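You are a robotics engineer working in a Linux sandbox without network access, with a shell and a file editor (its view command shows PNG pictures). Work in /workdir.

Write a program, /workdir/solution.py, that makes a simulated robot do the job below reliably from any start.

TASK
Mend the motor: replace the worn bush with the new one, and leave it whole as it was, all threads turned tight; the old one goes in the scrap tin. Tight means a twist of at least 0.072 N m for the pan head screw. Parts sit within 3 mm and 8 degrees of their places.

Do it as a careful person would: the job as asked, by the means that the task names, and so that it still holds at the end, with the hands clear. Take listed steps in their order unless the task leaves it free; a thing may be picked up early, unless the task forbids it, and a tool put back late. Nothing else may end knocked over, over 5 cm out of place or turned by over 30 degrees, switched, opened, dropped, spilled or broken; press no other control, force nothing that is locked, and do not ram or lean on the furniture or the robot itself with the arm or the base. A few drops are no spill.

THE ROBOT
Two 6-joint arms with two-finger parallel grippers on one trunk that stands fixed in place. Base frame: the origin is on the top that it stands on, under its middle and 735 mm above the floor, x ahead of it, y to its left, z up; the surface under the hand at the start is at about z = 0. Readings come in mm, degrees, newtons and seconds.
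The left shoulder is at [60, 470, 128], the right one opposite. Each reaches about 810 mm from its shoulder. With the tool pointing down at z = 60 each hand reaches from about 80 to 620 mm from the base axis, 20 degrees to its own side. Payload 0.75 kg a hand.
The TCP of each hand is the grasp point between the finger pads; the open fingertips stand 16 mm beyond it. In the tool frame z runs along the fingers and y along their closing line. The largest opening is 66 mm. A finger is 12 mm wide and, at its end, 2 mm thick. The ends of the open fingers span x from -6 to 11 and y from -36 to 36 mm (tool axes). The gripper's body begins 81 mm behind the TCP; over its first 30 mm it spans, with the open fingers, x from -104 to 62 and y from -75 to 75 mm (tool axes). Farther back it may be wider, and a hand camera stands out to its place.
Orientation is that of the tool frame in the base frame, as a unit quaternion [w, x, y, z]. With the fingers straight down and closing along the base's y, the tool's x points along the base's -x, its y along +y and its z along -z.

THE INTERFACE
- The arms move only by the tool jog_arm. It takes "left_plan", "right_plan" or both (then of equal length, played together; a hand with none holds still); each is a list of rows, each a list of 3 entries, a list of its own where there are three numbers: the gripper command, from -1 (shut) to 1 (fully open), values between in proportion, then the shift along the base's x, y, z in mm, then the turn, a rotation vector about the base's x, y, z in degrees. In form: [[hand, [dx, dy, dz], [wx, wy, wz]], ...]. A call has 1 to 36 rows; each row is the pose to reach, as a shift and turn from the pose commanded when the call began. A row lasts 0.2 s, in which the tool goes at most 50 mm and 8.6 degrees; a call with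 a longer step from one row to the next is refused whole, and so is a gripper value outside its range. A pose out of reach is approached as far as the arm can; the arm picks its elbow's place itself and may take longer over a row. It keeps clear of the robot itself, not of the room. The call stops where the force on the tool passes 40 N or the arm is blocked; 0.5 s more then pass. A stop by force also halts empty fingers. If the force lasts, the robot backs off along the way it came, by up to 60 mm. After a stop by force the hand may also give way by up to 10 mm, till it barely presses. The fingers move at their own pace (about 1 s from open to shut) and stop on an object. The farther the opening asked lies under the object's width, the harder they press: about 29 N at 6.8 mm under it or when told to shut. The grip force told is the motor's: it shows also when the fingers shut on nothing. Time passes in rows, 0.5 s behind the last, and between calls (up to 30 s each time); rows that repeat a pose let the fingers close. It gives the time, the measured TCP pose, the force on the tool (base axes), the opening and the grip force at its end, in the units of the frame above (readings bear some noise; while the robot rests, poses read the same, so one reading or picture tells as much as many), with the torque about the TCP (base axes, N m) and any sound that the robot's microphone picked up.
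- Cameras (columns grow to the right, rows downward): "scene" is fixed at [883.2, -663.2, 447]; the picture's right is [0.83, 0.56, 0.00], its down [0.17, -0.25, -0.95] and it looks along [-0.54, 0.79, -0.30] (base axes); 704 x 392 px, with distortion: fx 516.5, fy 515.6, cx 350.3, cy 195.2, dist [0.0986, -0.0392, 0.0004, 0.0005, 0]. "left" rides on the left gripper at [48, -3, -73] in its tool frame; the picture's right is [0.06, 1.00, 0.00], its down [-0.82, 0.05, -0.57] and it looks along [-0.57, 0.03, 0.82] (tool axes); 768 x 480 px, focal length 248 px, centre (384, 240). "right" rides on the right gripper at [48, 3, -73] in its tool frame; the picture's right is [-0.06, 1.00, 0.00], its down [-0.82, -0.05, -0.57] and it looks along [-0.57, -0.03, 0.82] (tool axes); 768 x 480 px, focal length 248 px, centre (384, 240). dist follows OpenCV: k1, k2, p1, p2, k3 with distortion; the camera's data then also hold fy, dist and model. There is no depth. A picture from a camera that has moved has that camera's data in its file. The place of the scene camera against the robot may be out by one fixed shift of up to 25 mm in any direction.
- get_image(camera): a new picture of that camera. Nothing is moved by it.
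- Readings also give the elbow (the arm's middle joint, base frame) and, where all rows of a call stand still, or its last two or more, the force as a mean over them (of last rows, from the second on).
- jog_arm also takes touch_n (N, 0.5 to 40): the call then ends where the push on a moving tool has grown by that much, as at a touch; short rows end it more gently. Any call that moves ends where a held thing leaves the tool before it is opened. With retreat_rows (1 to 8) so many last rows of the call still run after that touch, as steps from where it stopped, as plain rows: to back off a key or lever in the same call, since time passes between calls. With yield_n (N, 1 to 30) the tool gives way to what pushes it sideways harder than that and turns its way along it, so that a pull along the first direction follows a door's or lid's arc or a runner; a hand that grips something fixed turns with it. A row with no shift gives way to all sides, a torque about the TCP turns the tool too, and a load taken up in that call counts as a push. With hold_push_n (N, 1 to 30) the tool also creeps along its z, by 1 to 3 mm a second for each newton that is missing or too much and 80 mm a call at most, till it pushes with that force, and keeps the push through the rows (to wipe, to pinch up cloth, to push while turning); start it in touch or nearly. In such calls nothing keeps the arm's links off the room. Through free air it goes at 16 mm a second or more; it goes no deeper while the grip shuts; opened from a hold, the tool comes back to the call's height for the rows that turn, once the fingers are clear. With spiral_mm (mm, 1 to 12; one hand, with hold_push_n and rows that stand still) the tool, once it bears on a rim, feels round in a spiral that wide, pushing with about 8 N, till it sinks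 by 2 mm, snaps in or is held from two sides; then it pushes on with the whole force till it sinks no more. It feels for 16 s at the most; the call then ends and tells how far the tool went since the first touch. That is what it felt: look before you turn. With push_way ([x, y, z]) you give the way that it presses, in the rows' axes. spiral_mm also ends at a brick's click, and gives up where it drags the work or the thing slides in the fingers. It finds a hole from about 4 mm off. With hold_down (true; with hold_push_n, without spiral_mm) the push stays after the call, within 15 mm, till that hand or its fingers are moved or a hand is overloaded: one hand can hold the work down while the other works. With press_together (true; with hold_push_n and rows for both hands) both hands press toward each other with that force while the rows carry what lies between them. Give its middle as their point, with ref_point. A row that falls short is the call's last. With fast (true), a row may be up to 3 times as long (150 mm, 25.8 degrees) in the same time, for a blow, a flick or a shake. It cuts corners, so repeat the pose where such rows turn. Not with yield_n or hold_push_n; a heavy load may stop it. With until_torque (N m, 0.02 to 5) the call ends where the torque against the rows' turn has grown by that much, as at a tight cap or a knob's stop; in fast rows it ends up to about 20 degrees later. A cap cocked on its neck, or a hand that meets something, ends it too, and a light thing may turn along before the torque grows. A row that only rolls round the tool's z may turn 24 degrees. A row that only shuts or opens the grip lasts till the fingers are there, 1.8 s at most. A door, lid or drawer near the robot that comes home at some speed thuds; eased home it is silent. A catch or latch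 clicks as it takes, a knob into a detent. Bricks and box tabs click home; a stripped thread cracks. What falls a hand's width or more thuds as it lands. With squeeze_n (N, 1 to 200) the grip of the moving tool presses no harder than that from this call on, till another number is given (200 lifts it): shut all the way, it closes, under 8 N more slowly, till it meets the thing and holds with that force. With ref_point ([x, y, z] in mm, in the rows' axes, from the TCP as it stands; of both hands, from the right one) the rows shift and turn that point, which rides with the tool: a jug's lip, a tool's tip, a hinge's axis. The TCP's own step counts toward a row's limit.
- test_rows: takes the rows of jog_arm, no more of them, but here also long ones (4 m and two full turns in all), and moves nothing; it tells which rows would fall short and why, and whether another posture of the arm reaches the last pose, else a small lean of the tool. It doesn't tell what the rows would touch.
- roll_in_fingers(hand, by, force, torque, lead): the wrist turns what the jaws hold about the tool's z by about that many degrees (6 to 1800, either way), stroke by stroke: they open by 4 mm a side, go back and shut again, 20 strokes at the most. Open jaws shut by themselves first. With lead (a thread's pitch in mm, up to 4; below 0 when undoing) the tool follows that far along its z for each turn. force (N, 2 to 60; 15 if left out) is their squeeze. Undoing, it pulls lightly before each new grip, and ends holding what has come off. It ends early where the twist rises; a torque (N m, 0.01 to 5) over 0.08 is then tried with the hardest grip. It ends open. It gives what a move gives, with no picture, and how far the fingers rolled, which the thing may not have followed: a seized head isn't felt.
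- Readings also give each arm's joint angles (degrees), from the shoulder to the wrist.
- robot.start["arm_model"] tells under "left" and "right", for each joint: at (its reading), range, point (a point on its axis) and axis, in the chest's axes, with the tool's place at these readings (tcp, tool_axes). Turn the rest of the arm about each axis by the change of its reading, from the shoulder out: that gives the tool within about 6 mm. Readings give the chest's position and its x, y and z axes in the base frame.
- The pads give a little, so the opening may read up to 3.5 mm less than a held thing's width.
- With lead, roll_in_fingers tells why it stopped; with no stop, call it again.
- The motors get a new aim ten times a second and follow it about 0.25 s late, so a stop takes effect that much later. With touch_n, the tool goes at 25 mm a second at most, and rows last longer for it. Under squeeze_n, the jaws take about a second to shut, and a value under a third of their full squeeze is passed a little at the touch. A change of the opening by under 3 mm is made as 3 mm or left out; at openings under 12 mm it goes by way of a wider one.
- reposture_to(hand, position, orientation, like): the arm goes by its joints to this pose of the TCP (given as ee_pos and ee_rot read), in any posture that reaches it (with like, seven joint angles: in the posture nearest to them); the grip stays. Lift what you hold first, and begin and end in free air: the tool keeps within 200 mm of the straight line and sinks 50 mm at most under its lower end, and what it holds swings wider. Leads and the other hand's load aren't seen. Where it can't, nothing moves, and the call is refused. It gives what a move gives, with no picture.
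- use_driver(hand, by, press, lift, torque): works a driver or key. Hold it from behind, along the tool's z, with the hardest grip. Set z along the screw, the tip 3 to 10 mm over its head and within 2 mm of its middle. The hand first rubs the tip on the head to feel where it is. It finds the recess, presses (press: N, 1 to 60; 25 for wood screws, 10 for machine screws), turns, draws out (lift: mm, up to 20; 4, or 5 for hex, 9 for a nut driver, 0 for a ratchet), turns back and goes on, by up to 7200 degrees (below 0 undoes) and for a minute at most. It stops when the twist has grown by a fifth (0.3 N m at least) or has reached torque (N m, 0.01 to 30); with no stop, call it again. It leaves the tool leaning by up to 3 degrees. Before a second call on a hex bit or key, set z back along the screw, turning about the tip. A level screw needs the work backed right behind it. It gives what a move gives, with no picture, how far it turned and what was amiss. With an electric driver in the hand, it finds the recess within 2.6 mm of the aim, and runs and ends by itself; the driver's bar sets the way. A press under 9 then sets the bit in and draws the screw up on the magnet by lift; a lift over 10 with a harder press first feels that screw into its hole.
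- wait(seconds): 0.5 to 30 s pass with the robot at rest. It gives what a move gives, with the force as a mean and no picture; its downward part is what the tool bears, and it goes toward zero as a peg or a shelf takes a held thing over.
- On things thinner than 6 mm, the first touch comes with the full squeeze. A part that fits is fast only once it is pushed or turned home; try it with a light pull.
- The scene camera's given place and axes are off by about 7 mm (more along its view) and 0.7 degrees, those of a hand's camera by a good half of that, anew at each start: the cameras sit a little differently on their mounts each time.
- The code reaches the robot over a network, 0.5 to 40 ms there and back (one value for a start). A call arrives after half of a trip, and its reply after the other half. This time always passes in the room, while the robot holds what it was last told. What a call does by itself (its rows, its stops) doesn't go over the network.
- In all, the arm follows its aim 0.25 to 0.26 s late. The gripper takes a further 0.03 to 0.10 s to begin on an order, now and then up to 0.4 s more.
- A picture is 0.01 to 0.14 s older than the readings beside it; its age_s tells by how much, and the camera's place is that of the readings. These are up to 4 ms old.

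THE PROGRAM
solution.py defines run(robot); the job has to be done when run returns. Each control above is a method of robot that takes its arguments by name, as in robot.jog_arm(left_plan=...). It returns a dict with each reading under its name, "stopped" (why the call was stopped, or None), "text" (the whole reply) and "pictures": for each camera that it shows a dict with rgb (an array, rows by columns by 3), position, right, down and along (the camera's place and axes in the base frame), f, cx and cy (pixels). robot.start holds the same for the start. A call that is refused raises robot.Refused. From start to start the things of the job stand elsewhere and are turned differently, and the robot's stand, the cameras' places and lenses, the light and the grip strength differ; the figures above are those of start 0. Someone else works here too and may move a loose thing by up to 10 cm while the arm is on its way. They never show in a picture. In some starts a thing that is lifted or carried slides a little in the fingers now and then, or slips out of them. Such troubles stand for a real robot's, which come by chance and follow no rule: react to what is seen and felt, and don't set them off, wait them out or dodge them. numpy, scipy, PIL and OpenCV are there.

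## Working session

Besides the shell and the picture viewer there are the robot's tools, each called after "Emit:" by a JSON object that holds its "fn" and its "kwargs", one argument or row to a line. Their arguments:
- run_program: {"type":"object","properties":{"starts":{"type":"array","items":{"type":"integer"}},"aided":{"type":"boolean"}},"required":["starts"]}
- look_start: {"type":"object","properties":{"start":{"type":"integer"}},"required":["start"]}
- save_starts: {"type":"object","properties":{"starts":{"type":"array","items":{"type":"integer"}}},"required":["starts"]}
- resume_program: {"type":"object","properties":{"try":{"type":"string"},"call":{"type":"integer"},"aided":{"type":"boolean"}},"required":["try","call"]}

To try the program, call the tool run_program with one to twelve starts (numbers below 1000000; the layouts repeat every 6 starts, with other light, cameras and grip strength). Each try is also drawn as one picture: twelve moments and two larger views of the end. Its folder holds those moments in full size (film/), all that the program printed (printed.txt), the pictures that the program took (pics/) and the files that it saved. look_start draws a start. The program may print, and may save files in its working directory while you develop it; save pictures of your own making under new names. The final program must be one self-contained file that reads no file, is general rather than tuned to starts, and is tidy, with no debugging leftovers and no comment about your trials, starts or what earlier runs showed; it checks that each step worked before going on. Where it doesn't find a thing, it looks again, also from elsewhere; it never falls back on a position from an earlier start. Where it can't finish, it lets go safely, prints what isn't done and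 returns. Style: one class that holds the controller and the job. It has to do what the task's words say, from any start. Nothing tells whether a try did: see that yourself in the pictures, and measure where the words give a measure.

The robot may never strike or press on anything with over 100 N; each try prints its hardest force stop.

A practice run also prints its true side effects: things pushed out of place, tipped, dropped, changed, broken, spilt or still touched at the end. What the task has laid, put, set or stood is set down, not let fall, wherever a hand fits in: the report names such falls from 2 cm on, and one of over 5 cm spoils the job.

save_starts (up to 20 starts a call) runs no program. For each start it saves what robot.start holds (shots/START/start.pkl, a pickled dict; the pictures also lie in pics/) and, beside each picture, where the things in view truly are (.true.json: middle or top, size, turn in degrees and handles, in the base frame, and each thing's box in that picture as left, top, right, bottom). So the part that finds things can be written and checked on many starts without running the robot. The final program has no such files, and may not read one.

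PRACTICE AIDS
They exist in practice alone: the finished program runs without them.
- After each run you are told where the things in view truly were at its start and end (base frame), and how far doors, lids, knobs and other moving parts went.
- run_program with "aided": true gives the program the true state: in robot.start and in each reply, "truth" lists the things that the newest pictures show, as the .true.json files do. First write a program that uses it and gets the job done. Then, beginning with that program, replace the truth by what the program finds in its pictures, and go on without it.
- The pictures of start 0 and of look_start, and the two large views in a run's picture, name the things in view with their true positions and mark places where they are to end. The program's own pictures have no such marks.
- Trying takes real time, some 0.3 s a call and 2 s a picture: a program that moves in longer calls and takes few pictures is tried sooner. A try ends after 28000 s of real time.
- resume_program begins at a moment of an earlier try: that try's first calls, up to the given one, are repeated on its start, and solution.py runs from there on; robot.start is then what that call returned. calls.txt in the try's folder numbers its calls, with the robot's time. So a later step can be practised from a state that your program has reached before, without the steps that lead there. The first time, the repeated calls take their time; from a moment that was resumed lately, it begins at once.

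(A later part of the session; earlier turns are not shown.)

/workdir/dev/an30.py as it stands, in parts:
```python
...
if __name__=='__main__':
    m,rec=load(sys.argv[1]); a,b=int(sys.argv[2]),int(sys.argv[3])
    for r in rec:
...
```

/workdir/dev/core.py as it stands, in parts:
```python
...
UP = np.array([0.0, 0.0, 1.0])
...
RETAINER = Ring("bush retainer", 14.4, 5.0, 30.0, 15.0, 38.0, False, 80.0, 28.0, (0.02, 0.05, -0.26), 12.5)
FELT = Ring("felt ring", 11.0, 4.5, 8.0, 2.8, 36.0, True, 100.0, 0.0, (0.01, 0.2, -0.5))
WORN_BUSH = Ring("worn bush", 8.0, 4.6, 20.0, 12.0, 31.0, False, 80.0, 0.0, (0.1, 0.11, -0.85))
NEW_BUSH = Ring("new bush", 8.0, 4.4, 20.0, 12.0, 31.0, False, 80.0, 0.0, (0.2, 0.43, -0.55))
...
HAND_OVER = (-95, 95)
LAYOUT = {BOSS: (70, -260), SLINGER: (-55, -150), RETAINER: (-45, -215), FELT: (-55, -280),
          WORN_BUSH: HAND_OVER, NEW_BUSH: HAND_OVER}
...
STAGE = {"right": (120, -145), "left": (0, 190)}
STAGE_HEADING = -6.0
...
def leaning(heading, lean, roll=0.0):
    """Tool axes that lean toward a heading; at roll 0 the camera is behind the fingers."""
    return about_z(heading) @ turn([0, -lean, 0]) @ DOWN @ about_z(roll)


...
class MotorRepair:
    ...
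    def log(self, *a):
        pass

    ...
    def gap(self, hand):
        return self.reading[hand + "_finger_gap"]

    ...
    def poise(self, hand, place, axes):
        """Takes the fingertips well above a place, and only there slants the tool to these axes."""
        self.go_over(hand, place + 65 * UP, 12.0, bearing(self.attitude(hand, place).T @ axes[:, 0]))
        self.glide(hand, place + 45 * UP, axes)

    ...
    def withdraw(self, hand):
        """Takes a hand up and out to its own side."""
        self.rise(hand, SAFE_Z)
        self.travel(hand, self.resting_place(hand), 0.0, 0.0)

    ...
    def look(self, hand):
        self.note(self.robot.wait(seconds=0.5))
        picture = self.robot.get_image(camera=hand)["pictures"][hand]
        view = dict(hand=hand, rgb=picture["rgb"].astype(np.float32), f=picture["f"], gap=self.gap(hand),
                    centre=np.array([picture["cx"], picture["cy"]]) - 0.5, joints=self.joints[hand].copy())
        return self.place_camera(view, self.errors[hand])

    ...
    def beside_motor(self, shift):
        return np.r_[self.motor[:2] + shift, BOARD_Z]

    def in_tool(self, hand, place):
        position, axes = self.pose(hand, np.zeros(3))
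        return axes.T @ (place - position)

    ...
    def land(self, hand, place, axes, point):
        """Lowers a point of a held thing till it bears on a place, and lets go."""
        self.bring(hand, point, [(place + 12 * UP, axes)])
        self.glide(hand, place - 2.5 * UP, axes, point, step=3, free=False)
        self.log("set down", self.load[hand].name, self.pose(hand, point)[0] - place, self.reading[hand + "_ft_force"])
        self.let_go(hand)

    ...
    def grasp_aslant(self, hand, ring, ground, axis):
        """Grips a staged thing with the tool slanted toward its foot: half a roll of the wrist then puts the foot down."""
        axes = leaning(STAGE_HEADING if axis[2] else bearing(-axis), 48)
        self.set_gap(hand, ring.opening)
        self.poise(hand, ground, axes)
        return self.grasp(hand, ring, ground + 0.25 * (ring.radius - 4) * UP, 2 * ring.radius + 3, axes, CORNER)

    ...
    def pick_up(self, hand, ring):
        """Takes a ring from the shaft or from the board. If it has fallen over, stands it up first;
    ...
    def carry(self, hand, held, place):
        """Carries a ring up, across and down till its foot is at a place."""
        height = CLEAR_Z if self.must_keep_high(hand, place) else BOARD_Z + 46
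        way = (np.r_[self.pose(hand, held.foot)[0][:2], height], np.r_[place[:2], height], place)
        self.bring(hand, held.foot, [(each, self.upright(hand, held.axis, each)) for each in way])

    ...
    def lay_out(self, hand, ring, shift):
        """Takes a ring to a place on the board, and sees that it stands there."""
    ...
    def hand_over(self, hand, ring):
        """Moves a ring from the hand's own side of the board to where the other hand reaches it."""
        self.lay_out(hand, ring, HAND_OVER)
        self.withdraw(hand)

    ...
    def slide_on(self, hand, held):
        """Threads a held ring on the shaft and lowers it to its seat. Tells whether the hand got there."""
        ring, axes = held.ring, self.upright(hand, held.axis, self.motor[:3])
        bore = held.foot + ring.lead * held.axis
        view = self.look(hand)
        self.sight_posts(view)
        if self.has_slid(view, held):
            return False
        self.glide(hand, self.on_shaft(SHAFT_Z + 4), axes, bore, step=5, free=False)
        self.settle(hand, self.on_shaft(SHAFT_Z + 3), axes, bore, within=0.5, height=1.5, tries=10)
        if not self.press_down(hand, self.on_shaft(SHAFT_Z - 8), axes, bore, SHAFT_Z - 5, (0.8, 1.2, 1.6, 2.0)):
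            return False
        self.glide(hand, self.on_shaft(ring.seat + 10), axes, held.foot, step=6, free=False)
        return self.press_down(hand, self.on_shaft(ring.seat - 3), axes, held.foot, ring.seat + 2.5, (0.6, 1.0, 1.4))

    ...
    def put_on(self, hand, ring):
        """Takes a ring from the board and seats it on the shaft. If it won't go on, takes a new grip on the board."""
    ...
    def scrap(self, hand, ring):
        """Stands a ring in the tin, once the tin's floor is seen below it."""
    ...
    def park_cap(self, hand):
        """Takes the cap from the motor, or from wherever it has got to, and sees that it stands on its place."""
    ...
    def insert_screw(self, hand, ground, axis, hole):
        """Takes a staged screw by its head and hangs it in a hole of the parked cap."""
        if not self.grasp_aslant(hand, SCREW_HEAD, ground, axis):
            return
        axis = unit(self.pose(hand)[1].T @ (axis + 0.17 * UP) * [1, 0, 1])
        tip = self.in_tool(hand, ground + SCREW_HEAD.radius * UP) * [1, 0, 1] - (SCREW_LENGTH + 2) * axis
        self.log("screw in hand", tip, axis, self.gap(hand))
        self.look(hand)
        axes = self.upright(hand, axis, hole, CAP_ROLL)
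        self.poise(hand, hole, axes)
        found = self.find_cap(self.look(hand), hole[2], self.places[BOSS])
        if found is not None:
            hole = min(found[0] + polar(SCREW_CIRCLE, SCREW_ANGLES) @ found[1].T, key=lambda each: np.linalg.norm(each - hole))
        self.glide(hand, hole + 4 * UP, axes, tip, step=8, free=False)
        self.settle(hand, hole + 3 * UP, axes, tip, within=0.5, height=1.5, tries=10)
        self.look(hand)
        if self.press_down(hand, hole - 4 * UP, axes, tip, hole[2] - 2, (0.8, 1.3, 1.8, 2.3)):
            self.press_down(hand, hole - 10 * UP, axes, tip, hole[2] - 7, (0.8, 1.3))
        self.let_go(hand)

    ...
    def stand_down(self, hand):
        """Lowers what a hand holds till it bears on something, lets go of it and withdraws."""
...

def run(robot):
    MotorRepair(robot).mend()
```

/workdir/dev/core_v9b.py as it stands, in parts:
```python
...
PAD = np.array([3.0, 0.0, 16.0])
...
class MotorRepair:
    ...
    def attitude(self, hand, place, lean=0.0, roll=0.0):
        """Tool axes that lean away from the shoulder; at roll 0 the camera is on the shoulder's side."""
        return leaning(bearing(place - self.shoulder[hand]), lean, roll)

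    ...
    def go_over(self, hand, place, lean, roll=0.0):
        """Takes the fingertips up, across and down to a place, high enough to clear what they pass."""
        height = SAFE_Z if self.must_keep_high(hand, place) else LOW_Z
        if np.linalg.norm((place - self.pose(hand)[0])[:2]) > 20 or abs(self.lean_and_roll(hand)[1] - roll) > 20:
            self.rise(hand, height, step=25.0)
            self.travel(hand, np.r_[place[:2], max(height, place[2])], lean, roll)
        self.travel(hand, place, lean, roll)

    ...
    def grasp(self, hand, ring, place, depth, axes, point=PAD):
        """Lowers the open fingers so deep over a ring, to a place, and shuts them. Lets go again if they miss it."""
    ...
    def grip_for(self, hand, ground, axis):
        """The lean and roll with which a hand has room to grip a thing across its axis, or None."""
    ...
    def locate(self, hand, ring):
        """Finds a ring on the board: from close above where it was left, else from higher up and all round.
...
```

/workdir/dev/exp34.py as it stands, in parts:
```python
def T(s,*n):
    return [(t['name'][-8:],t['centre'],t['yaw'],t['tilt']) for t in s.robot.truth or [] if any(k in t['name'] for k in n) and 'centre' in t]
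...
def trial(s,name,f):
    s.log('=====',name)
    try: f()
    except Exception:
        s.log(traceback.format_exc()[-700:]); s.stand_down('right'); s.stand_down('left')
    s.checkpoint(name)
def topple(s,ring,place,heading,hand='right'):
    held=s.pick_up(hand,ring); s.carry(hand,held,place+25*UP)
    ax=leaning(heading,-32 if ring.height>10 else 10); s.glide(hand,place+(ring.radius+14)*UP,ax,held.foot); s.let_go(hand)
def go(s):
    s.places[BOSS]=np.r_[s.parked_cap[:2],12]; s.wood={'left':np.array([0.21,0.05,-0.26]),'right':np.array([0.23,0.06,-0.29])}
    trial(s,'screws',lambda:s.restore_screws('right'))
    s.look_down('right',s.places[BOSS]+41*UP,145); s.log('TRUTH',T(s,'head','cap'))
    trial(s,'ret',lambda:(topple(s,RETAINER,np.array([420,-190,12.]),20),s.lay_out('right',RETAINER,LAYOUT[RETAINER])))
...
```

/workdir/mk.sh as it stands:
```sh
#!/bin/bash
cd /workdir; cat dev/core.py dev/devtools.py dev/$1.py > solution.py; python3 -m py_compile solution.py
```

```bash
cd /workdir; cat dev/an30.py; sed -i "s/m,rec=load(sys.argv\[1\])/m,rec=load(sys.argv[1],*sys.argv[4:5])/" dev/an30.py; python3 dev/an30.py 061_start105 755 771 screws | cut -c1-250; python3 dev/an30.py 061_start105 674 689 screws| cut -c1-250
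```

```text
import sys,pickle,numpy as np
sys.path.insert(0,'dev')
import core
from core import *
np.set_printoptions(precision=2,suppress=True,linewidth=200)
def load(run,ck='cal'):
    rec,chain=pickle.load(open(f'runs/{run}/rec.pkl','rb'))
    m=MotorRepair.__new__(MotorRepair); m.chain=chain
    import re
    class U(pickle.Unpickler):
        def find_class(s,mod,name):
            if mod=='<run_path>': return getattr(core,name)
            return super().find_class(mod,name)
    st=U(open(f'runs/{run}/ck_{ck}.pkl','rb')).load(); m.__dict__.update(st)
    return m,rec
def tip(m,hand,q,pt=TIP):
    p,R,_=m.forward(hand,q+m.errors[hand][:6]); return p+R@pt
if __name__=='__main__':
    m,rec=load(sys.argv[1]); a,b=int(sys.argv[2]),int(sys.argv[3])
    for r in rec:
        if a<=r['n']<=b:
            h=r['hand']; print(r['n'],h[0],len(r['aims']),'tip',tip(m,h,r['q']),'aimtip',tip(m,h,r['aims'][-1]),'lead',r['aims'][-1]-r['q'],'F',r['F'],'gap',r['gap'],'' if r['ok'] else 'STOP')
755 r 6 tip [ 531.63 -188.34  194.68] aimtip [ 533.71 -186.54  205.35] lead [ 0.07  0.06 -1.97 -0.09  0.7  -0.4 ] F [-5.2, -2.9, -1.8] gap 16.7 
756 r 29 tip [ 559.75 -194.99  194.91] aimtip [ 561.62 -196.83  205.73] lead [-0.26 -0.62 -0.81  0.02  0.05  0.45] F [-0.7, 0.2, 0.8] gap 16.7 
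757 r 4 tip [ 557.08 -195.18   76.25] aimtip [ 558.09 -192.57   81.53] lead [ 0.2  -0.41 -0.17 -0.05 -0.29  0.4 ] F [0.6, -0.4, 1.8] gap 16.7 
758 r 7 tip [ 556.31 -193.55   56.07] aimtip [ 557.32 -190.67   60.89] lead [ 0.26 -0.23 -0.13 -1.17 -0.01  0.74] F [-0.4, 0.6, 1.2] gap 16.7 
759 r 1 tip [ 556.57 -193.81   56.02] aimtip [ 557.32 -190.67   60.89] lead [ 0.24 -0.24 -0.33 -0.25  0.08  0.34] F [0.4, 0.3, 1.3] gap 16.7 
760 r 3 tip [ 565.08 -194.02   32.47] aimtip [ 571.66 -192.54   42.02] lead [-0.2  -0.21 -0.91 -1.12  0.07  1.18] F [-2.8, -2.4, 2.1] gap 16.7 
761 r 4 tip [ 567.76 -189.24   34.02] aimtip [ 563.04 -190.47   22.19] lead [ 0.16  0.78  0.56  0.31 -0.1   1.22] F [-0.4, -0.2, 13.7] gap 16.7 
762 r 2 tip [ 567.75 -189.65   33.82] aimtip [ 567.64 -191.14   32.95] lead [-0.17 -0.05  0.14  0.26 -0.14  0.72] F [-1.7, 0.4, 9.3] gap 16.7 
763 r 2 tip [ 568.12 -190.27   34.4 ] aimtip [ 567.25 -192.01   31.36] lead [-0.15  0.11  0.21  0.42 -0.15  0.5 ] F [-0.2, 0.1, 8.1] gap 16.7 
764 r 2 tip [ 567.97 -191.93   34.32] aimtip [ 566.74 -192.74   29.79] lead [-0.17  0.22  0.27  0.33 -0.51  0.64] F [-0.6, -1.5, 11.7] gap 16.7 
765 r 2 tip [ 567.82 -191.75   33.99] aimtip [ 566.22 -193.42   28.19] lead [-0.16  0.3   0.41  0.01 -0.41  1.39] F [-1.0, -0.1, 10.3] gap 16.7 
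766 r 2 tip [ 567.99 -191.93   34.03] aimtip [ 565.56 -193.48   26.57] lead [-0.1   0.42  0.43  0.26 -0.37  1.08] F [-0.3, 0.6, 11.2] gap 16.7 
767 r 2 tip [ 567.88 -191.11   34.25] aimtip [ 564.91 -193.62   24.95] lead [-0.09  0.58  0.4   0.68 -0.15  0.76] F [0.6, 0.3, 13.1] gap 16.7 
768 r 2 tip [ 568.15 -191.24   34.59] aimtip [ 564.39 -194.26   23.37] lead [-0.07  0.71  0.39  1.17 -0.04  0.34] F [1.6, 1.6, 15.4] gap 16.7 
769 r 2 tip [ 567.71 -191.43   34.71] aimtip [ 563.58 -194.56   21.8 ] lead [-0.15  0.79  0.53  1.08 -0.36  0.65] F [0.0, -0.8, 15.0] gap 16.7 
770 r 1 tip [ 568.81 -195.     33.48] aimtip [ 563.58 -194.56   21.8 ] lead [ 0.22  0.74  0.58  0.38 -0.42  0.85] F [-0.9, -1.2, 15.5] gap 0.0 
771 r 1 tip [ 566.15 -194.48   25.32] aimtip [ 563.58 -194.56   21.8 ] lead [ 0.04  0.04  0.37  0.47 -0.31  0.15] F [0.7, 1.0, 9.5] gap 16.7 
674 r 6 tip [ 531.52 -190.99  195.35] aimtip [ 533.98 -189.12  205.69] lead [ 0.03 -0.18 -1.46 -0.02  0.15 -0.37] F [-4.8, -3.8, -2.6] gap 16.7 
675 r 31 tip [ 556.42 -195.48  194.9 ] aimtip [ 559.35 -197.24  205.91] lead [-0.37 -0.41 -1.21  0.18  0.1   0.52] F [-6.7, -3.4, -2.6] gap 16.7 
676 r 4 tip [ 555.43 -194.78   75.62] aimtip [ 556.16 -191.42   81.79] lead [ 0.27 -0.42 -0.32 -0.04 -0.14  0.28] F [0.6, -0.9, 0.5] gap 16.7 
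677 r 7 tip [ 554.89 -193.51   55.5 ] aimtip [ 556.55 -192.04   61.54] lead [ 0.17 -0.32 -0.19 -0.88  0.2   0.59] F [0.3, 0.7, 1.3] gap 16.7 
678 r 1 tip [ 555.14 -194.09   55.51] aimtip [ 556.55 -192.04   61.54] lead [ 0.15 -0.34 -0.32 -0.38  0.16  0.48] F [0.1, -0.1, 1.1] gap 16.7 
679 r 3 tip [ 562.3  -196.     30.41] aimtip [ 565.9  -196.74   35.63] lead [-0.21 -0.19 -0.42 -0.43  0.17  0.43] F [1.2, -0.5, 1.0] gap 16.7 
680 r 4 tip [ 561.87 -194.33   19.86] aimtip [ 562.18 -191.45   22.9 ] lead [ 0.16 -0.24 -0.06 -0.23 -0.25  0.05] F [0.4, -0.3, 2.7] gap 16.7 
681 r 2 tip [ 562.09 -194.39   19.71] aimtip [ 566.62 -191.49   33.52] lead [-0.05 -0.94 -0.76 -0.01  0.16 -0.01] F [1.3, 0.6, -0.4] gap 16.7 
682 r 2 tip [ 561.78 -194.56   19.7 ] aimtip [ 566.49 -191.55   33.14] lead [-0.06 -0.89 -0.74 -0.17  0.07  0.04] F [0.9, 0.7, 0.4] gap 16.7 
683 r 2 tip [ 561.78 -195.31   19.51] aimtip [ 566.36 -191.76   32.85] lead [-0.05 -0.91 -0.74 -0.05 -0.06 -0.05] F [-0.2, -1.2, 0.2] gap 16.7 
684 r 2 tip [ 561.65 -195.05   19.5 ] aimtip [ 566.12 -191.77   32.65] lead [-0.01 -0.84 -0.8  -0.05  0.15 -0.1 ] F [-0.1, -0.4, 0.1] gap 16.7 
685 r 2 tip [ 561.35 -194.17   19.76] aimtip [ 566.02 -191.68   32.36] lead [-0.12 -0.84 -0.74  0.02  0.04 -0.18] F [-0.6, -0.8, 0.5] gap 16.7 
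686 r 2 tip [ 561.76 -194.69   20.  ] aimtip [ 566.19 -191.84   32.14] lead [-0.07 -0.78 -0.77  0.02  0.07 -0.13] F [-0.1, 0.8, -0.1] gap 16.7 
687 r 2 tip [ 561.75 -194.64   19.77] aimtip [ 566.11 -192.15   31.84] lead [-0.07 -0.8  -0.64 -0.22  0.07 -0.04] F [-1.3, -1.6, 0.9] gap 16.7 
688 r 2 tip [ 562.05 -194.37   19.66] aimtip [ 566.15 -192.09   31.69] lead [-0.07 -0.83 -0.61 -0.12  0.09  0.01] F [0.2, -1.8, 3.4] gap 16.7 
689 r 1 tip [ 562.26 -194.23   19.93] aimtip [ 566.15 -192.09   31.69] lead [-0.06 -0.81 -0.62 -0.02  0.15 -0.08] F [1.5, 0.9, -0.6] gap 7.8 
```

```bash
cd /workdir; for r in 057_start105 057_start103 059_start114 059_start115 059_start117 059_start118; do echo == $r; grep -n "cap lift\|drawn\|LOST\|CHECKPOINT capoff\|CHECKPOINT u135\|CHECKPOINT on3\|CHECKPOINT capon\|cap moved\|HEARD\|STOP.*left the tool" runs/$r/log.txt | awk '/u135/{p=1} /capoff/{print; p=0} /on3/{p=1} /capon/{print; p=0} p' | cut -c1-170 | head -24; done
```

```text
== 057_start105
96:[493 959s] CHECKPOINT u135 call 493
99:[500 972s] cap moved [-1.85  0.92 -0.46] [-0.14 -0.05  2.78] 38
104:[508 980s] cap lift [-0.72 -1.47 16.02] [0.2, 1.2, -2.2]
105:[509 984s] STOP stopped in row 15 (right hand): the held thing left the tool; the commanded pose is now the measured one
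106:[510 985s] drawn cap's boss [-1.24 -0.84  9.98] 0.0
107:[510 985s] LOST on shaft cap's boss
109:[516 990s] cap moved [-4.95  0.33  5.36] [ 0.48 -3.57  7.42] 34
114:[525 999s] cap lift [ 0.17 -0.41 17.85] [-0.4, 0.4, -2.5]
115:[526 1003s] drawn cap's boss [-0.22 -0.55  9.73] 28.9
119:[535 1015s] CHECKPOINT capoff call 535
299:[837 1376s] CHECKPOINT on3 call 837
385:[922 1465s] drawn cap's boss [-0.18  0.65 10.6 ] 28.6
471:[1017 1560s] drawn cap's boss [ 0.6   0.2  10.69] 29.2
554:[1110 1652s] drawn cap's boss [-1.74  0.82  8.03] 28.9
640:[1212 1754s] drawn cap's boss [-0.29 -0.08  9.64] 28.9
722:[1301 1843s] drawn cap's boss [-1.62  1.1   9.46] 28.9
804:[1402 1944s] drawn cap's boss [ 0.69 -0.    8.97] 28.6
== 057_start103
79:[462 948s] CHECKPOINT u135 call 462
82:[469 961s] cap moved [-2.98  0.48 -0.52] [ 0.09 -0.32  2.02] 41
87:[476 968s] cap lift [ 0.35 -0.61 16.78] [-0.5, -0.7, -3.1]
88:[477 972s] drawn cap's boss [-0.12 -0.41  8.27] 29.3
92:[486 984s] CHECKPOINT capoff call 486
286:[803 1371s] CHECKPOINT on3 call 803
323:[852 1432s] CHECKPOINT capon call 852
== 059_start114
71:[445 904s] CHECKPOINT u135 call 445
74:[452 917s] cap moved [-2.06  0.65 -0.22] [0.11 0.1  0.45] 41
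79:[459 925s] cap lift [-0.72 -0.   15.3 ] [-0.5, -0.1, -2.9]
80:[460 928s] drawn cap's boss [-0.68 -0.09  8.92] 29.1
84:[469 940s] CHECKPOINT capoff call 469
271:[753 1287s] CHECKPOINT on3 call 753
280:[772 1309s] STOP stopped in row 5 (right hand): the held thing left the tool; the commanded pose is now the measured one
281:[774 1312s] LOST cap's boss [ 478.53 -279.75  132.5 ]
318:[826 1368s] cap moved [ 0.7   0.82 -0.24] [0.05 0.01 0.93] 41
319:[827 1371s] CHECKPOINT capon call 827
== 059_start115
80:[466 932s] CHECKPOINT u135 call 466
83:[473 945s] cap moved [-3.2   0.61 -0.54] [ 0.06 -0.08  2.18] 41
88:[482 955s] cap lift [-0.29 -0.39 14.45] [-0.1, 0.6, -3.3]
89:[483 958s] STOP stopped in row 9 (right hand): the held thing left the tool; the commanded pose is now the measured one
90:[484 958s] drawn cap's boss [ -2.03  -0.59 -34.71] 0.0
91:[484 958s] LOST on shaft cap's boss
93:[490 963s] cap moved [-3.63  1.33  5.07] [-1.27 -2.63  8.75] 34
98:[497 971s] cap lift [-0.96 -0.85 15.57] [0.7, 0.1, -2.4]
99:[498 974s] drawn cap's boss [-0.21 -1.58  9.09] 28.6
103:[507 986s] CHECKPOINT capoff call 507
280:[794 1333s] CHECKPOINT on3 call 794
324:[853 1397s] cap moved [ 0.1  -0.67 -0.36] [-0.29 -0.32  1.72] 37
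== 059_start117
85:[479 944s] CHECKPOINT u135 call 479
88:[486 957s] cap moved [-2.04  0.47 -0.24] [ 0.01 -0.17  2.24] 41
93:[497 968s] cap lift [-0.53 -0.33 15.75] [0.4, 0.3, -2.9]
94:[498 972s] drawn cap's boss [-1.39  0.98  7.8 ] 29.1
97:[501 979s] STOP stopped in row 4 (right hand): the held thing left the tool; the commanded pose is now the measured one
== 059_start118
75:[462 924s] CHECKPOINT u135 call 462
78:[469 937s] cap moved [-2.88 -0.57 -0.51] [ 0.31 -0.44  0.22] 43
83:[484 952s] cap lift [ 2.65  2.85 21.17] [-0.3, -0.9, -2.8]
84:[485 955s] drawn cap's boss [ 1.56  1.68 17.08] 29.2
89:[495 968s] CHECKPOINT capoff call 495
277:[819 1349s] CHECKPOINT on3 call 819
315:[872 1412s] cap moved [ 0.53  0.68 -0.41] [ 0.2  -0.3  -0.23] 43
316:[873 1416s] CHECKPOINT capon call 873
```

```bash
cd /workdir; python3 - <<'E'
s=open('dev/core.py').read()
def rep(a,b,n=1):
    global s
    assert s.count(a)==n,(a,s.count(a)); s=s.replace(a,b)
rep("ground + 0.25 * (ring.radius - 4) * UP","ground + (1 + ring.radius / 8) * UP")
rep("BOSS: (70, -260)","BOSS: (70, -272)")
rep("""        self.log("screw in hand", tip, axis, self.gap(hand))
        self.look(hand)
""","""        self.log("screw in hand", tip, axis, self.gap(hand))
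""")
rep("""height=1.5, tries=10)
        self.look(hand)
""","""height=1.5, tries=10)
""")
open('dev/core.py','w').write(s)
E
python3 - <<'E'
s=open('/workdir/dev/exp34.py').read()
i=s.index("    trial(s,'screws'"); j=s.index("def run(")
s=s[:i]+'''    trial(s,'park',lambda:s.park_cap('right'))
    s.withdraw('right')
    trial(s,'worn',lambda:(topple(s,WORN_BUSH,np.array([380,110,12.]),-30,'left'),s.scrap('left',WORN_BUSH)))
    s.log('TRUTH',T(s,'bush'))
    trial(s,'new',lambda:(s.hand_over('left',NEW_BUSH),topple(s,NEW_BUSH,np.array([450,-190,12.]),60),s.put_on('right',NEW_BUSH)))
    trial(s,'felt',lambda:(edge(s,FELT),s.put_on('right',FELT)))
    trial(s,'down',lambda:(s.carry('right',s.pick_up('right',RETAINER),np.array([440,-200,120.])),s.stand_down('right')))
def edge(s,ring):
    s.lay_out('right',ring,STAGE['right']); g=s.places[ring]
    s.grasp_aslant('right',ring,g,-UP)
    middle=s.in_tool('right',g+ring.height/2*UP)*[1,0,1]; place=s.beside_motor(STAGE['right'])+ring.radius*UP+[-10,-25,0]; axes=leaning(STAGE_HEADING,42,180)
    s.poise('right',place,axes); s.land('right',place,axes,middle)
'''+s[j:]
open('/workdir/dev/exp35.py','w').write(s)
E
./mk.sh exp35
```

```text
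(no output)
```

Emit:
{"fn": "resume_program", "kwargs": {
  "try": "057_start105",
  "call": 628,
  "aided": true
}}

```text
start 105: the program ran to its end; ended at 1505 s after 284 calls; force stops 0; side effects: none; picture: runs/062_start105/film.png
truly, at the start (base frame, mm): new bush middle [480.0, 100.0, 22.0], turned 90.0 degrees; vented end cap middle [430.0, -50.0, 104.0], turned 90.0 degrees; pan head screw middle [405.0, -75.0, 110.0], turned 90.0 degrees; pan head screw middle [455.0, -75.0, 110.0], turned 90.0 degrees; pan head screw middle [455.0, -24.0, 110.0], turned 90.0 degrees; scrap tin top [390.0, 250.0, 16.0], turned 90.0 degrees; motor leaflet middle [180.0, -73.0, 133.0], turned 88.0 degrees; customer motor middle [415.0, -50.0, 87.0], turned 90.0 degrees; scrap tin middle [390.0, 250.0, 23.0], turned 90.0 degrees; motor service board middle [460.0, -50.0, 19.0], turned 90.0 degrees; service screwdriver middle [560.0, 240.0, 27.0], turned -90.0 degrees
truly, at the end (base frame, mm): new bush middle [439.0, -191.0, 22.0], turned 47.0 degrees; oil felt ring middle [429.0, -49.0, 92.0], turned 108.0 degrees; oil slinger middle [372.0, -199.0, 16.0], turned 75.0 degrees; vented end cap middle [494.0, -321.0, 42.0], turned 62.0 degrees; bush retainer middle [429.0, -213.0, 26.0], turned 141.0 degrees; pan head screw middle [482.0, -286.0, 48.0], turned -2.0 degrees; pan head screw middle [455.0, -331.0, 56.0], turned 112.0 degrees; pan head screw middle [507.0, -298.0, 56.0], turned -159.0 degrees; worn bush middle [376.0, 109.0, 22.0], turned 103.0 degrees; scrap tin top [390.0, 250.0, 16.0], turned 90.0 degrees; scrap tin middle [390.0, 250.0, 23.0], turned 90.0 degrees; service screwdriver middle [560.0, 240.0, 27.0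], turned -90.0 degrees; customer motor middle [414.0, -49.0, 87.0], turned 91.0 degrees; motor leaflet middle [180.0, -73.0, 133.0], turned 88.0 degrees; motor service board middle [460.0, -50.0, 19.0], turned 90.0 degrees
```

```bash
cd /workdir; ./L 200 | grep -v "hole\|settled\|brought\|pressing\|posts" | head -150
```

```text
[628 1140s] ===== park
[639 1154s] cap in hand [-0.01 -0.14 -0.27] [-0.66 -0.2  -0.38] 23
[643 1161s] set down cap's boss [-0.39  1.   -1.8 ] [-1.7, 0.6, 3.2]
[647 1164s] LEFT cap's boss []
[651 1167s] CHECKPOINT park call 651
[653 1175s] ===== worn
[658 1180s] ring worn bush [344.92  46.59  12.  ] 0.63 0.98 [0.09 0.14] -0.99 1.0
[664 1186s] took worn bush [ 5.69 -0.   25.79] [ 6.04  0.08 25.68] 0.96 15.0 32.8
[667 1190s] 0,12.]),-30,'left'),s.scrap('left',WORN_BUSH)))
                           ~~~~~~^^^^^^^^^^^^^^^^^^^^^^^^^^^^^^^^^^^^^^^^^^^^^^^^
  File "solution.py", line 1788, in topple
    ax=leaning(heading,-32 if ring.height>10 else 10); s.glide(hand,place+(ring.radius+14)*UP,ax,held.foot); s.let_go(hand)
                                                       ~~~~~~~^^^^^^^^^^^^^^^^^^^^^^^^^^^^^^^^^^^^^^^^^^^^^
  File "solution.py", line 426, in glide
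    self.follow(hand, poses, point, free)
    ~~~~~~~~~~~^^^^^^^^^^^^^^^^^^^^^^^^^^
  File "solution.py", line 406, in follow
    raise Unfinished(f"a place is out of the {hand} arm's reach")
<run_path>.Unfinished: a place is out of the left arm's reach

[680 1202s] LEFT worn bush [('new bush', [480.0, 100.0, 22.0], 90.0, 0), ('retainer', [380.0, -266.0, 27.0], 75.0, 0), ('orn bush', [376.0, 109.0, 22.0], 103.0, 0)]
[682 1208s] CHECKPOINT worn call 682
[682 1208s] TRUTH [('new bush', [480.0, 100.0, 22.0], 90.0, 0), ('retainer', [380.0, -266.0, 27.0], 75.0, 0), ('orn bush', [376.0, 109.0, 22.0], 103.0, 0)]
[682 1208s] ===== new
[688 1213s] ring new bush [485.13 104.68  12.  ] 0.6 0.8 [0.17 0.28] -0.73 1.0
[692 1217s] ring new bush [486.94 103.01  12.  ] 0.61 1.0 [0.21 0.41] -0.62 1.0
[701 1225s] took new bush [ 6.91  0.   28.79] [ 6.9  -0.01 28.79] 0.95 15.0 33.2
[705 1231s] set down new bush [ 0.06 -0.8   0.31] [-2.2, 2.0, 10.8]
[709 1235s] LEFT new bush [('new bush', [335.0, 46.0, 22.0], 76.0, 0), ('retainer', [380.0, -266.0, 27.0], 75.0, 0), ('orn bush', [376.0, 109.0, 22.0], 103.0, 0)]
[713 1238s] ring new bush [342.55  47.34  12.  ] 0.6 0.98 [0.22 0.41] -0.59 1.0
[720 1250s] ring new bush [342.2   47.89  12.  ] 0.54 0.98 [0.18 0.39] -0.4 1.0
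[727 1256s] took new bush [ 6.87  0.   27.81] [ 5.53 -0.05 28.23] 0.85 15.0 33.0
[730 1264s] put_on('right',NEW_BUSH)))
                                                       ~~~~~~^^^^^^^^^^^^^^^^^^^^^^^^^^^^^^^^^^^^^^^^
  File "solution.py", line 1788, in topple
    ax=leaning(heading,-32 if ring.height>10 else 10); s.glide(hand,place+(ring.radius+14)*UP,ax,held.foot); s.let_go(hand)
                                                       ~~~~~~~^^^^^^^^^^^^^^^^^^^^^^^^^^^^^^^^^^^^^^^^^^^^^
  File "solution.py", line 426, in glide
    self.follow(hand, poses, point, free)
    ~~~~~~~~~~~^^^^^^^^^^^^^^^^^^^^^^^^^^
  File "solution.py", line 406, in follow
    raise Unfinished(f"a place is out of the {hand} arm's reach")
<run_path>.Unfinished: a place is out of the right arm's reach

[740 1274s] LEFT new bush [('new bush', [438.0, -192.0, 22.0], 47.0, 0), ('retainer', [380.0, -266.0, 27.0], 75.0, 0), ('orn bush', [376.0, 109.0, 22.0], 103.0, 0)]
[745 1281s] CHECKPOINT new call 745
[745 1281s] ===== felt
[749 1285s] ring felt ring [ 382.49 -328.75   12.  ] 0.58 0.98 [-0.    0.15] -0.57 1.0
[758 1294s] took felt ring [ 4.97 -0.   18.52] [ 2.1  -0.01 19.48] 0.85 20.7 2.0
[762 1304s] set down felt ring [ 0.7   0.84 -1.76] [-0.3, 0.6, 3.6]
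[766 1307s] LEFT felt ring [('elt ring', [547.0, -196.0, 16.0], 68.0, 0)]
[770 1310s] ring felt ring [ 557.17 -192.77   12.  ] 0.59 1.0 [0.01 0.18] -0.55 1.0
[786 1337s] set down felt ring [ 0.02  0.06 -2.34] [-1.3, -0.5, 4.4]
[790 1341s] LEFT felt ring [('elt ring', [535.0, -219.0, 23.0], -96.0, 90)]
[796 1352s] ring felt ring [ 544.48 -213.49   12.  ] 0.44 0.55 [ 0.01 -0.04] -0.53 1.0
[796 1352s] fallen felt ring 0.53 [ 545.25 -214.79   12.  ] [-1.    0.06  0.  ]
[810 1372s] set down felt ring [ 0.96 -0.67 -0.36] [0.4, -0.6, 5.4]
[814 1376s] LEFT felt ring [('elt ring', [548.0, -198.0, 23.0], -98.0, 90)]
[820 1383s] ring felt ring [ 550.31 -192.24   12.  ] 0.41 0.51 [ 0.02 -0.01] -0.29 1.0
[820 1383s] fallen felt ring 0.54 [ 558.16 -194.91   12.  ] [-0.99  0.11  0.  ]
[836 1411s] set down felt ring [ 2.42 -0.71  4.44] [-2.7, -3.2, 10.6]
[840 1415s] LEFT felt ring [('elt ring', [548.0, -196.0, 16.0], 87.0, 0)]
[846 1425s] ring felt ring [ 558.51 -192.57   12.  ] 0.58 1.0 [-0.    0.14] -0.58 1.0
[852 1432s] took felt ring [ 3.02 -0.   17.24] [ 2.96 -0.13 17.26] 0.93 21.1 3.2
[856 1439s] in hand felt ring [0.2  0.14 0.  ] [ 0.04 -0.04 -0.  ] [-1.15 -1.27 -0.02] 0.93
[872 1462s] LEFT felt ring [('elt ring', [429.0, -49.0, 92.0], 108.0, 0)]
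[875 1464s] SEATED felt ring [0.   0.05 1.46] 0.45 0
[875 1464s] CHECKPOINT felt call 875
[875 1464s] ===== down
[881 1471s] ring bush retainer [ 392.11 -263.62   12.  ] 0.52 0.87 [0.02 0.01] -0.32 0.96
[887 1477s] took bush retainer [ 7.63  0.   30.11] [ 7.37 -0.04 30.2 ] 0.85 27.9 32.8
[910 1501s] LEFT bush retainer [('retainer', [429.0, -213.0, 26.0], 141.0, 90)]
[912 1505s] CHECKPOINT down call 912
[912 1505s] real 297.19
```

```bash
cd /workdir; python3 dev/an30.py 062_start105 888 910 down | cut -c1-200 | sed 's/lead.*\] F/F/'; ./L 200 | tail -8
```

```text
888 r 10 tip [ 393.51 -260.97  193.19] aimtip [ 395.46 -259.37  207.23] F [-0.9, 0.0, -1.3] gap 27.9 
889 r 5 tip [ 441.32 -197.42  189.29] aimtip [ 443.34 -193.9   198.62] F [-2.7, -2.5, -2.9] gap 27.9 
890 r 3 tip [ 443.   -198.81  134.8 ] aimtip [ 445.2  -199.84  138.56] F [0.0, 0.2, 1.1] gap 27.9 
891 r 3 tip [ 443.19 -198.57  128.67] aimtip [ 445.51 -199.63  131.97] F [-0.2, 0.6, 1.1] gap 27.9 
892 r 2 tip [ 443.12 -198.81  122.28] aimtip [ 445.59 -199.67  125.97] F [0.2, 0.4, 1.0] gap 27.9 
893 r 2 tip [ 443.2  -198.61  116.33] aimtip [ 445.58 -199.59  119.97] F [0.4, 0.1, 2.1] gap 27.9 
894 r 2 tip [ 443.08 -199.08  110.58] aimtip [ 445.64 -199.61  113.97] F [0.1, 1.9, 1.1] gap 27.9 
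895 r 2 tip [ 443.46 -198.87  105.06] aimtip [ 445.52 -199.36  107.96] F [-0.1, 0.8, 1.7] gap 27.9 
896 r 3 tip [ 442.56 -199.32   98.57] aimtip [ 445.36 -199.09  101.96] F [0.5, 0.5, 1.5] gap 27.9 
897 r 2 tip [ 442.69 -199.14   91.89] aimtip [ 445.3  -198.92   95.96] F [0.2, 0.1, 0.3] gap 27.9 
898 r 2 tip [ 443.29 -198.66   86.05] aimtip [ 445.27 -198.83   89.96] F [0.7, 0.8, 1.6] gap 27.9 
899 r 2 tip [ 442.42 -198.97   80.51] aimtip [ 445.27 -198.76   83.95] F [0.2, -0.1, 0.7] gap 27.9 
900 r 2 tip [ 442.75 -199.23   74.34] aimtip [ 445.42 -198.9    77.95] F [0.4, -0.8, 1.9] gap 27.9 
901 r 2 tip [ 442.9  -199.47   68.47] aimtip [ 445.33 -198.72   71.94] F [0.5, -0.4, 0.4] gap 27.9 
902 r 2 tip [ 442.81 -199.16   63.03] aimtip [ 445.09 -198.31   65.93] F [0.6, 0.2, 0.6] gap 27.9 
903 r 3 tip [ 443.26 -198.76   56.19] aimtip [ 445.02 -198.16   59.93] F [0.3, -0.6, 0.6] gap 27.9 
904 r 2 tip [ 442.46 -199.3    50.24] aimtip [ 444.99 -198.05   53.93] F [0.7, -0.2, 1.4] gap 27.9 
905 r 2 tip [ 443.55 -198.33   47.62] aimtip [ 444.97 -197.96   47.92] F [-1.7, -1.7, 5.3] gap 27.9 
906 r 3 tip [ 445.49 -196.88   47.29] aimtip [ 445.05 -198.     41.92] F [-3.0, -1.6, 11.1] gap 27.9 
907 r 1 tip [ 442.59 -198.29   38.39] aimtip [ 445.05 -198.     41.92] F [0.4, 0.1, 1.2] gap 37.7 
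908 r 4 tip [ 443.13 -199.16   80.39] aimtip [ 448.77 -195.49   98.73] F [0.6, -0.3, -1.7] gap 37.7 
[884 1474s] settled 0 [-0.22 -0.83 -0.06 -0.03  0.23 -0.26]
[887 1477s] took bush retainer [ 7.63  0.   30.11] [ 7.37 -0.04 30.2 ] 0.85 27.9 32.8
[888 1479s] brought [-0.81  0.99  1.39]
[889 1481s] brought [-0.73  1.07 -2.5 ]
[890 1482s] brought [ 0.93 -0.41 -0.98]
[910 1501s] LEFT bush retainer [('retainer', [429.0, -213.0, 26.0], 141.0, 90)]
[912 1505s] CHECKPOINT down call 912
[912 1505s] real 297.19
```

```bash
cd /workdir; python3 - <<'E'
s=open('/workdir/dev/exp34.py').read()
i=s.index("    trial(s,'screws'"); j=s.index("def run(")
s=s[:i]+'''    trial(s,'park',lambda:s.park_cap('right'))
    s.withdraw('right')
    trial(s,'worn',lambda:(edge(s,WORN_BUSH,'left'),shove(s,WORN_BUSH,'left',(345,70),40),s.scrap('left',WORN_BUSH)))
    s.log('TRUTH',T(s,'bush'))
    trial(s,'new',lambda:(s.hand_over('left',NEW_BUSH),edge(s,NEW_BUSH,'right'),shove(s,NEW_BUSH,'right',(440,-165),-70),s.put_on('right',NEW_BUSH)))
def edge(s,ring,h):
    s.lay_out(h,ring,STAGE[h]); g=s.places[ring]
    s.grasp_aslant(h,ring,g,-UP)
    middle=s.in_tool(h,g+ring.height/2*UP)*[1,0,1]; place=s.beside_motor(STAGE[h])+ring.radius*UP; axes=leaning(STAGE_HEADING,42,180)
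    s.poise(h,place,axes); s.land(h,place,axes,middle)
def shove(s,ring,h,xy,roll):
    g,a=s.locate(h,ring); grip=s.grip_for(h,g,a); s.go_over(h,g+60*UP,*grip)
    s.grasp(h,ring,g+2*UP,19,s.attitude(h,g,*grip)); p=np.r_[xy,14.]; s.go_over(h,p+40*UP,12,roll); s.land(h,p,s.attitude(h,p,12,roll),PAD)
'''+s[j:]
open('/workdir/dev/exp36.py','w').write(s)
E
./mk.sh exp36
```

```text
(no output)
```

Emit:
{"fn": "resume_program", "kwargs": {
  "try": "057_start105",
  "call": 628,
  "aided": true
}}

```text
start 105: the program ran to its end; ended at 1409 s after 210 calls; force stops 0; side effects: none; picture: runs/063_start105/film.png
truly, at the start (base frame, mm): new bush middle [480.0, 100.0, 22.0], turned 90.0 degrees; vented end cap middle [430.0, -50.0, 104.0], turned 90.0 degrees; pan head screw middle [405.0, -75.0, 110.0], turned 90.0 degrees; pan head screw middle [455.0, -75.0, 110.0], turned 90.0 degrees; pan head screw middle [455.0, -24.0, 110.0], turned 90.0 degrees; scrap tin top [390.0, 250.0, 16.0], turned 90.0 degrees; motor leaflet middle [180.0, -73.0, 133.0], turned 88.0 degrees; customer motor middle [415.0, -50.0, 87.0], turned 90.0 degrees; scrap tin middle [390.0, 250.0, 23.0], turned 90.0 degrees; motor service board middle [460.0, -50.0, 19.0], turned 90.0 degrees; service screwdriver middle [560.0, 240.0, 27.0], turned -90.0 degrees
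truly, at the end (base frame, mm): new bush middle [553.0, -196.0, 20.0], turned 123.0 degrees; oil felt ring middle [369.0, -330.0, 16.0], turned 69.0 degrees; oil slinger middle [372.0, -199.0, 16.0], turned 75.0 degrees; vented end cap middle [494.0, -323.0, 42.0], turned 61.0 degrees; bush retainer middle [380.0, -266.0, 27.0], turned 75.0 degrees; pan head screw middle [483.0, -287.0, 48.0], turned -3.0 degrees; pan head screw middle [455.0, -332.0, 56.0], turned 112.0 degrees; pan head screw middle [508.0, -299.0, 56.0], turned -159.0 degrees; worn bush middle [431.0, 144.0, 20.0], turned -121.0 degrees; scrap tin top [390.0, 250.0, 16.0], turned 90.0 degrees; scrap tin middle [390.0, 250.0, 23.0], turned 90.0 degrees; service screwdriver middle [560.0, 240.0, 27.0], turned -90.0 degrees; customer motor middle [414.0, -49.0, 87.0], turned 91.0 degrees; motor leaflet middle [180.0, -73.0, 133.0], turned 88.0 degrees; motor service board middle [460.0, -50.0, 19.0], turned 90.0 degrees
```

```bash
cd /workdir; ./L 200 | grep -v "hole\|settled\|brought\|pressing\|posts" | head -150
```

```text
[628 1140s] ===== park
[639 1154s] cap in hand [ 0.18  0.67 -0.22] [-0.66 -0.13  0.  ] 24
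[643 1161s] set down cap's boss [-0.2  -0.24 -0.2 ] [-2.2, -1.1, 6.9]
[647 1164s] LEFT cap's boss []
[651 1167s] CHECKPOINT park call 651
[653 1175s] ===== worn
[658 1180s] ring worn bush [344.77  46.58  12.  ] 0.63 1.0 [0.1  0.14] -0.98 1.0
[667 1188s] took worn bush [ 7.48  0.   27.51] [ 7.35 -0.   27.55] 0.93 15.0 33.0
[671 1194s] set down worn bush [-0.94  0.59 -0.55] [-3.1, 2.7, 7.3]
[675 1198s] LEFT worn bush [('new bush', [480.0, 100.0, 22.0], 90.0, 0), ('retainer', [380.0, -266.0, 27.0], 75.0, 0), ('orn bush', [430.0, 142.0, 22.0], 117.0, 0)]
[679 1201s] ring worn bush [436.44 143.92  12.  ] 0.62 1.0 [0.1  0.09] -0.97 1.0
[695 1225s] set down worn bush [-0.13 -0.49 -1.39] [-0.8, -0.3, 5.1]
[699 1229s] LEFT worn bush [('new bush', [480.0, 100.0, 22.0], 90.0, 0), ('retainer', [380.0, -266.0, 27.0], 75.0, 0), ('orn bush', [433.0, 142.0, 20.0], -97.0, 90)]
[705 1239s] ring worn bush [439.48 147.14  12.  ] 0.59 0.8 [ 0.01 -0.08] -1.14 1.0
[705 1239s] ring worn bush [430.96 149.08  12.  ] 0.53 0.73 [ 0.   -0.02] -0.51 1.0
[705 1239s] ring worn bush [424.37 154.04  12.  ] 0.42 0.58 [ 0. -0.] -0.05 1.0
[705 1239s] fallen worn bush 0.59 [437.99 145.41  12.  ] [0.5  0.87 0.  ]
[712 1249s] GRASP MISSED worn bush 19.7
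[719 1258s] .scrap('left',WORN_BUSH)))
                                                    ~~~~~^^^^^^^^^^^^^^^^^^^^^^^^^^^^^^^^
  File "solution.py", line 1803, in shove
    s.grasp(h,ring,g+2*UP,19,s.attitude(h,g,*grip)); p=np.r_[xy,14.]; s.go_over(h,p+40*UP,12,roll); s.land(h,p,s.attitude(h,p,12,roll),PAD)
                                                                                                    ~~~~~~^^^^^^^^^^^^^^^^^^^^^^^^^^^^^^^^^
  File "solution.py", line 1025, in land
    self.log("set down", self.load[hand].name, self.pose(hand, point)[0] - place, self.reading[hand + "_ft_force"])
                         ^^^^^^^^^^^^^^^^^^^^
AttributeError: 'NoneType' object has no attribute 'name'

[726 1269s] CHECKPOINT worn call 726
[726 1269s] TRUTH [('new bush', [480.0, 100.0, 22.0], 90.0, 0), ('retainer', [380.0, -266.0, 27.0], 75.0, 0), ('orn bush', [431.0, 144.0, 20.0], -121.0, 90)]
[726 1269s] ===== new
[732 1274s] ring new bush [485.68 104.45  12.  ] 0.6 0.73 [0.16 0.21] -0.73 1.0
[732 1274s] ring new bush [478.6  112.62  12.  ] 0.57 0.85 [ 0.01 -0.03] -0.37 1.0
[732 1274s] ring new bush [429.52 154.39  12.  ] 0.54 0.84 [ 0.01 -0.02] -0.35 1.0
[732 1274s] ring new bush [432.17 206.9   12.  ] 0.51 0.65 [ 0.28 -0.23] -0.83 0.62
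[732 1274s] ring new bush [367.47 206.81  12.  ] 0.48 0.73 [ 0.3  -0.16] -0.57 0.5
[732 1274s] ring new bush [343.77 221.6   12.  ] 0.48 0.73 [-0.18 -0.  ] -0.6 0.42
[732 1274s] ring new bush [352.04 215.55  12.  ] 0.48 0.67 [-0.18 -0.02] -0.63 0.46
[732 1274s] ring new bush [551.68 260.54  12.  ] 0.47 0.64 [ 0.02 -0.15] -0.66 0.71
[732 1274s] ring new bush [335.7  227.53  12.  ] 0.47 0.75 [-0.18  0.01] -0.59 0.42
[732 1274s] ring new bush [562.57 165.82  12.  ] 0.47 0.64 [ 0.   -0.03] -0.42 0.83
[732 1274s] ring new bush [327.67 233.51  12.  ] 0.47 0.67 [-0.18 -0.02] -0.56 0.42
[732 1274s] ring new bush [554.1  153.91  12.  ] 0.46 0.71 [-0.01 -0.01] 0.01 0.88
[732 1274s] fallen new bush 0.61 [487.8  102.28  12.  ] [0. 0. 1.]
[736 1278s] ring new bush [428.7  154.97  12.  ] 0.6 0.67 [ 0.02 -0.02] -0.39 1.0
[736 1278s] ring new bush [485.69 105.5   12.  ] 0.59 0.84 [0.19 0.42] -0.76 1.0
[740 1282s] ring new bush [486.88 102.89  12.  ] 0.6 1.0 [0.2 0.4] -0.62 1.0
[749 1291s] took new bush [ 6.49 -0.   28.16] [ 6.77 -0.07 28.07] 0.95 14.6 33.4
[753 1297s] set down new bush [1.37 0.65 0.54] [-1.9, 3.2, 11.7]
[757 1300s] LEFT new bush [('new bush', [336.0, 48.0, 22.0], 77.0, 0), ('retainer', [380.0, -266.0, 27.0], 75.0, 0), ('orn bush', [431.0, 144.0, 20.0], -121.0, 90)]
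[761 1302s] ring new bush [343.67  49.12  12.  ] 0.6 0.96 [0.18 0.42] -0.61 1.0
[768 1314s] ring new bush [343.26  49.49  12.  ] 0.55 1.0 [0.17 0.41] -0.41 1.0
[776 1322s] took new bush [ 6.44 -0.   27.58] [ 5.8  -0.1  27.78] 0.87 15.0 32.6
[780 1332s] set down new bush [-0.86  0.38 -1.13] [-2.2, -2.3, 6.5]
[784 1336s] LEFT new bush [('new bush', [545.0, -196.0, 22.0], 45.0, 0), ('retainer', [380.0, -266.0, 27.0], 75.0, 0), ('orn bush', [431.0, 144.0, 20.0], -121.0, 90)]
[788 1338s] ring new bush [ 555.21 -193.08   12.  ] 0.53 1.0 [0.2  0.39] -0.47 1.0
[804 1366s] set down new bush [ 1.77 -1.1   1.23] [-3.7, -1.2, 6.7]
[808 1369s] LEFT new bush [('new bush', [547.0, -197.0, 20.0], -97.0, 90), ('retainer', [380.0, -266.0, 27.0], 75.0, 0), ('orn bush', [431.0, 144.0, 20.0], -121.0, 90)]
[814 1380s] ring new bush [ 556.91 -197.27   12.  ] 0.44 0.64 [0.1  0.04] -0.23 1.0
[814 1380s] ring new bush [ 548.87 -191.07   12.  ] 0.41 0.65 [ 0.12 -0.03] -0.58 1.0
[814 1380s] fallen new bush 0.56 [ 558.07 -193.98   12.  ] [-0.99  0.16  0.  ]
[827 1398s] STOP stopped in row 8 (right hand): the held thing left the tool; the commanded pose is now the measured one
[828 1399s] SLIPPED new bush [ 561.22 -196.46  192.02] 0.0
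[832 1402s] LEFT new bush [('new bush', [553.0, -196.0, 20.0], 123.0, 90), ('retainer', [380.0, -266.0, 27.0], 75.0, 0), ('orn bush', [431.0, 144.0, 20.0], -121.0, 90)]
[832 1402s] ^^^^^^^^^^^^
  File "solution.py", line 413, in follow
    done = self.send(hand, aims)
  File "solution.py", line 1749, in send
    q0=s.joints[hand].copy(); a0=s.aim[hand].copy(); ok=super().send(hand,aims,gaps,**o); r=s.reading
                                                        ~~~~~~~~~~~~^^^^^^^^^^^^^^^^^^^^
  File "solution.py", line 356, in send
    self.check_loads(hand if "left the tool" in (reply["stopped"] or "") else None)
    ~~~~~~~~~~~~~~~~^^^^^^^^^^^^^^^^^^^^^^^^^^^^^^^^^^^^^^^^^^^^^^^^^^^^^^^^^^^^^^^
  File "solution.py", line 367, in check_loads
    raise Slipped(f"the {ring.name} slipped out of the fingers")
<run_path>.Slipped: the new bush slipped out of the fingers

[838 1409s] CHECKPOINT new call 838
[838 1409s] real 183.52
```

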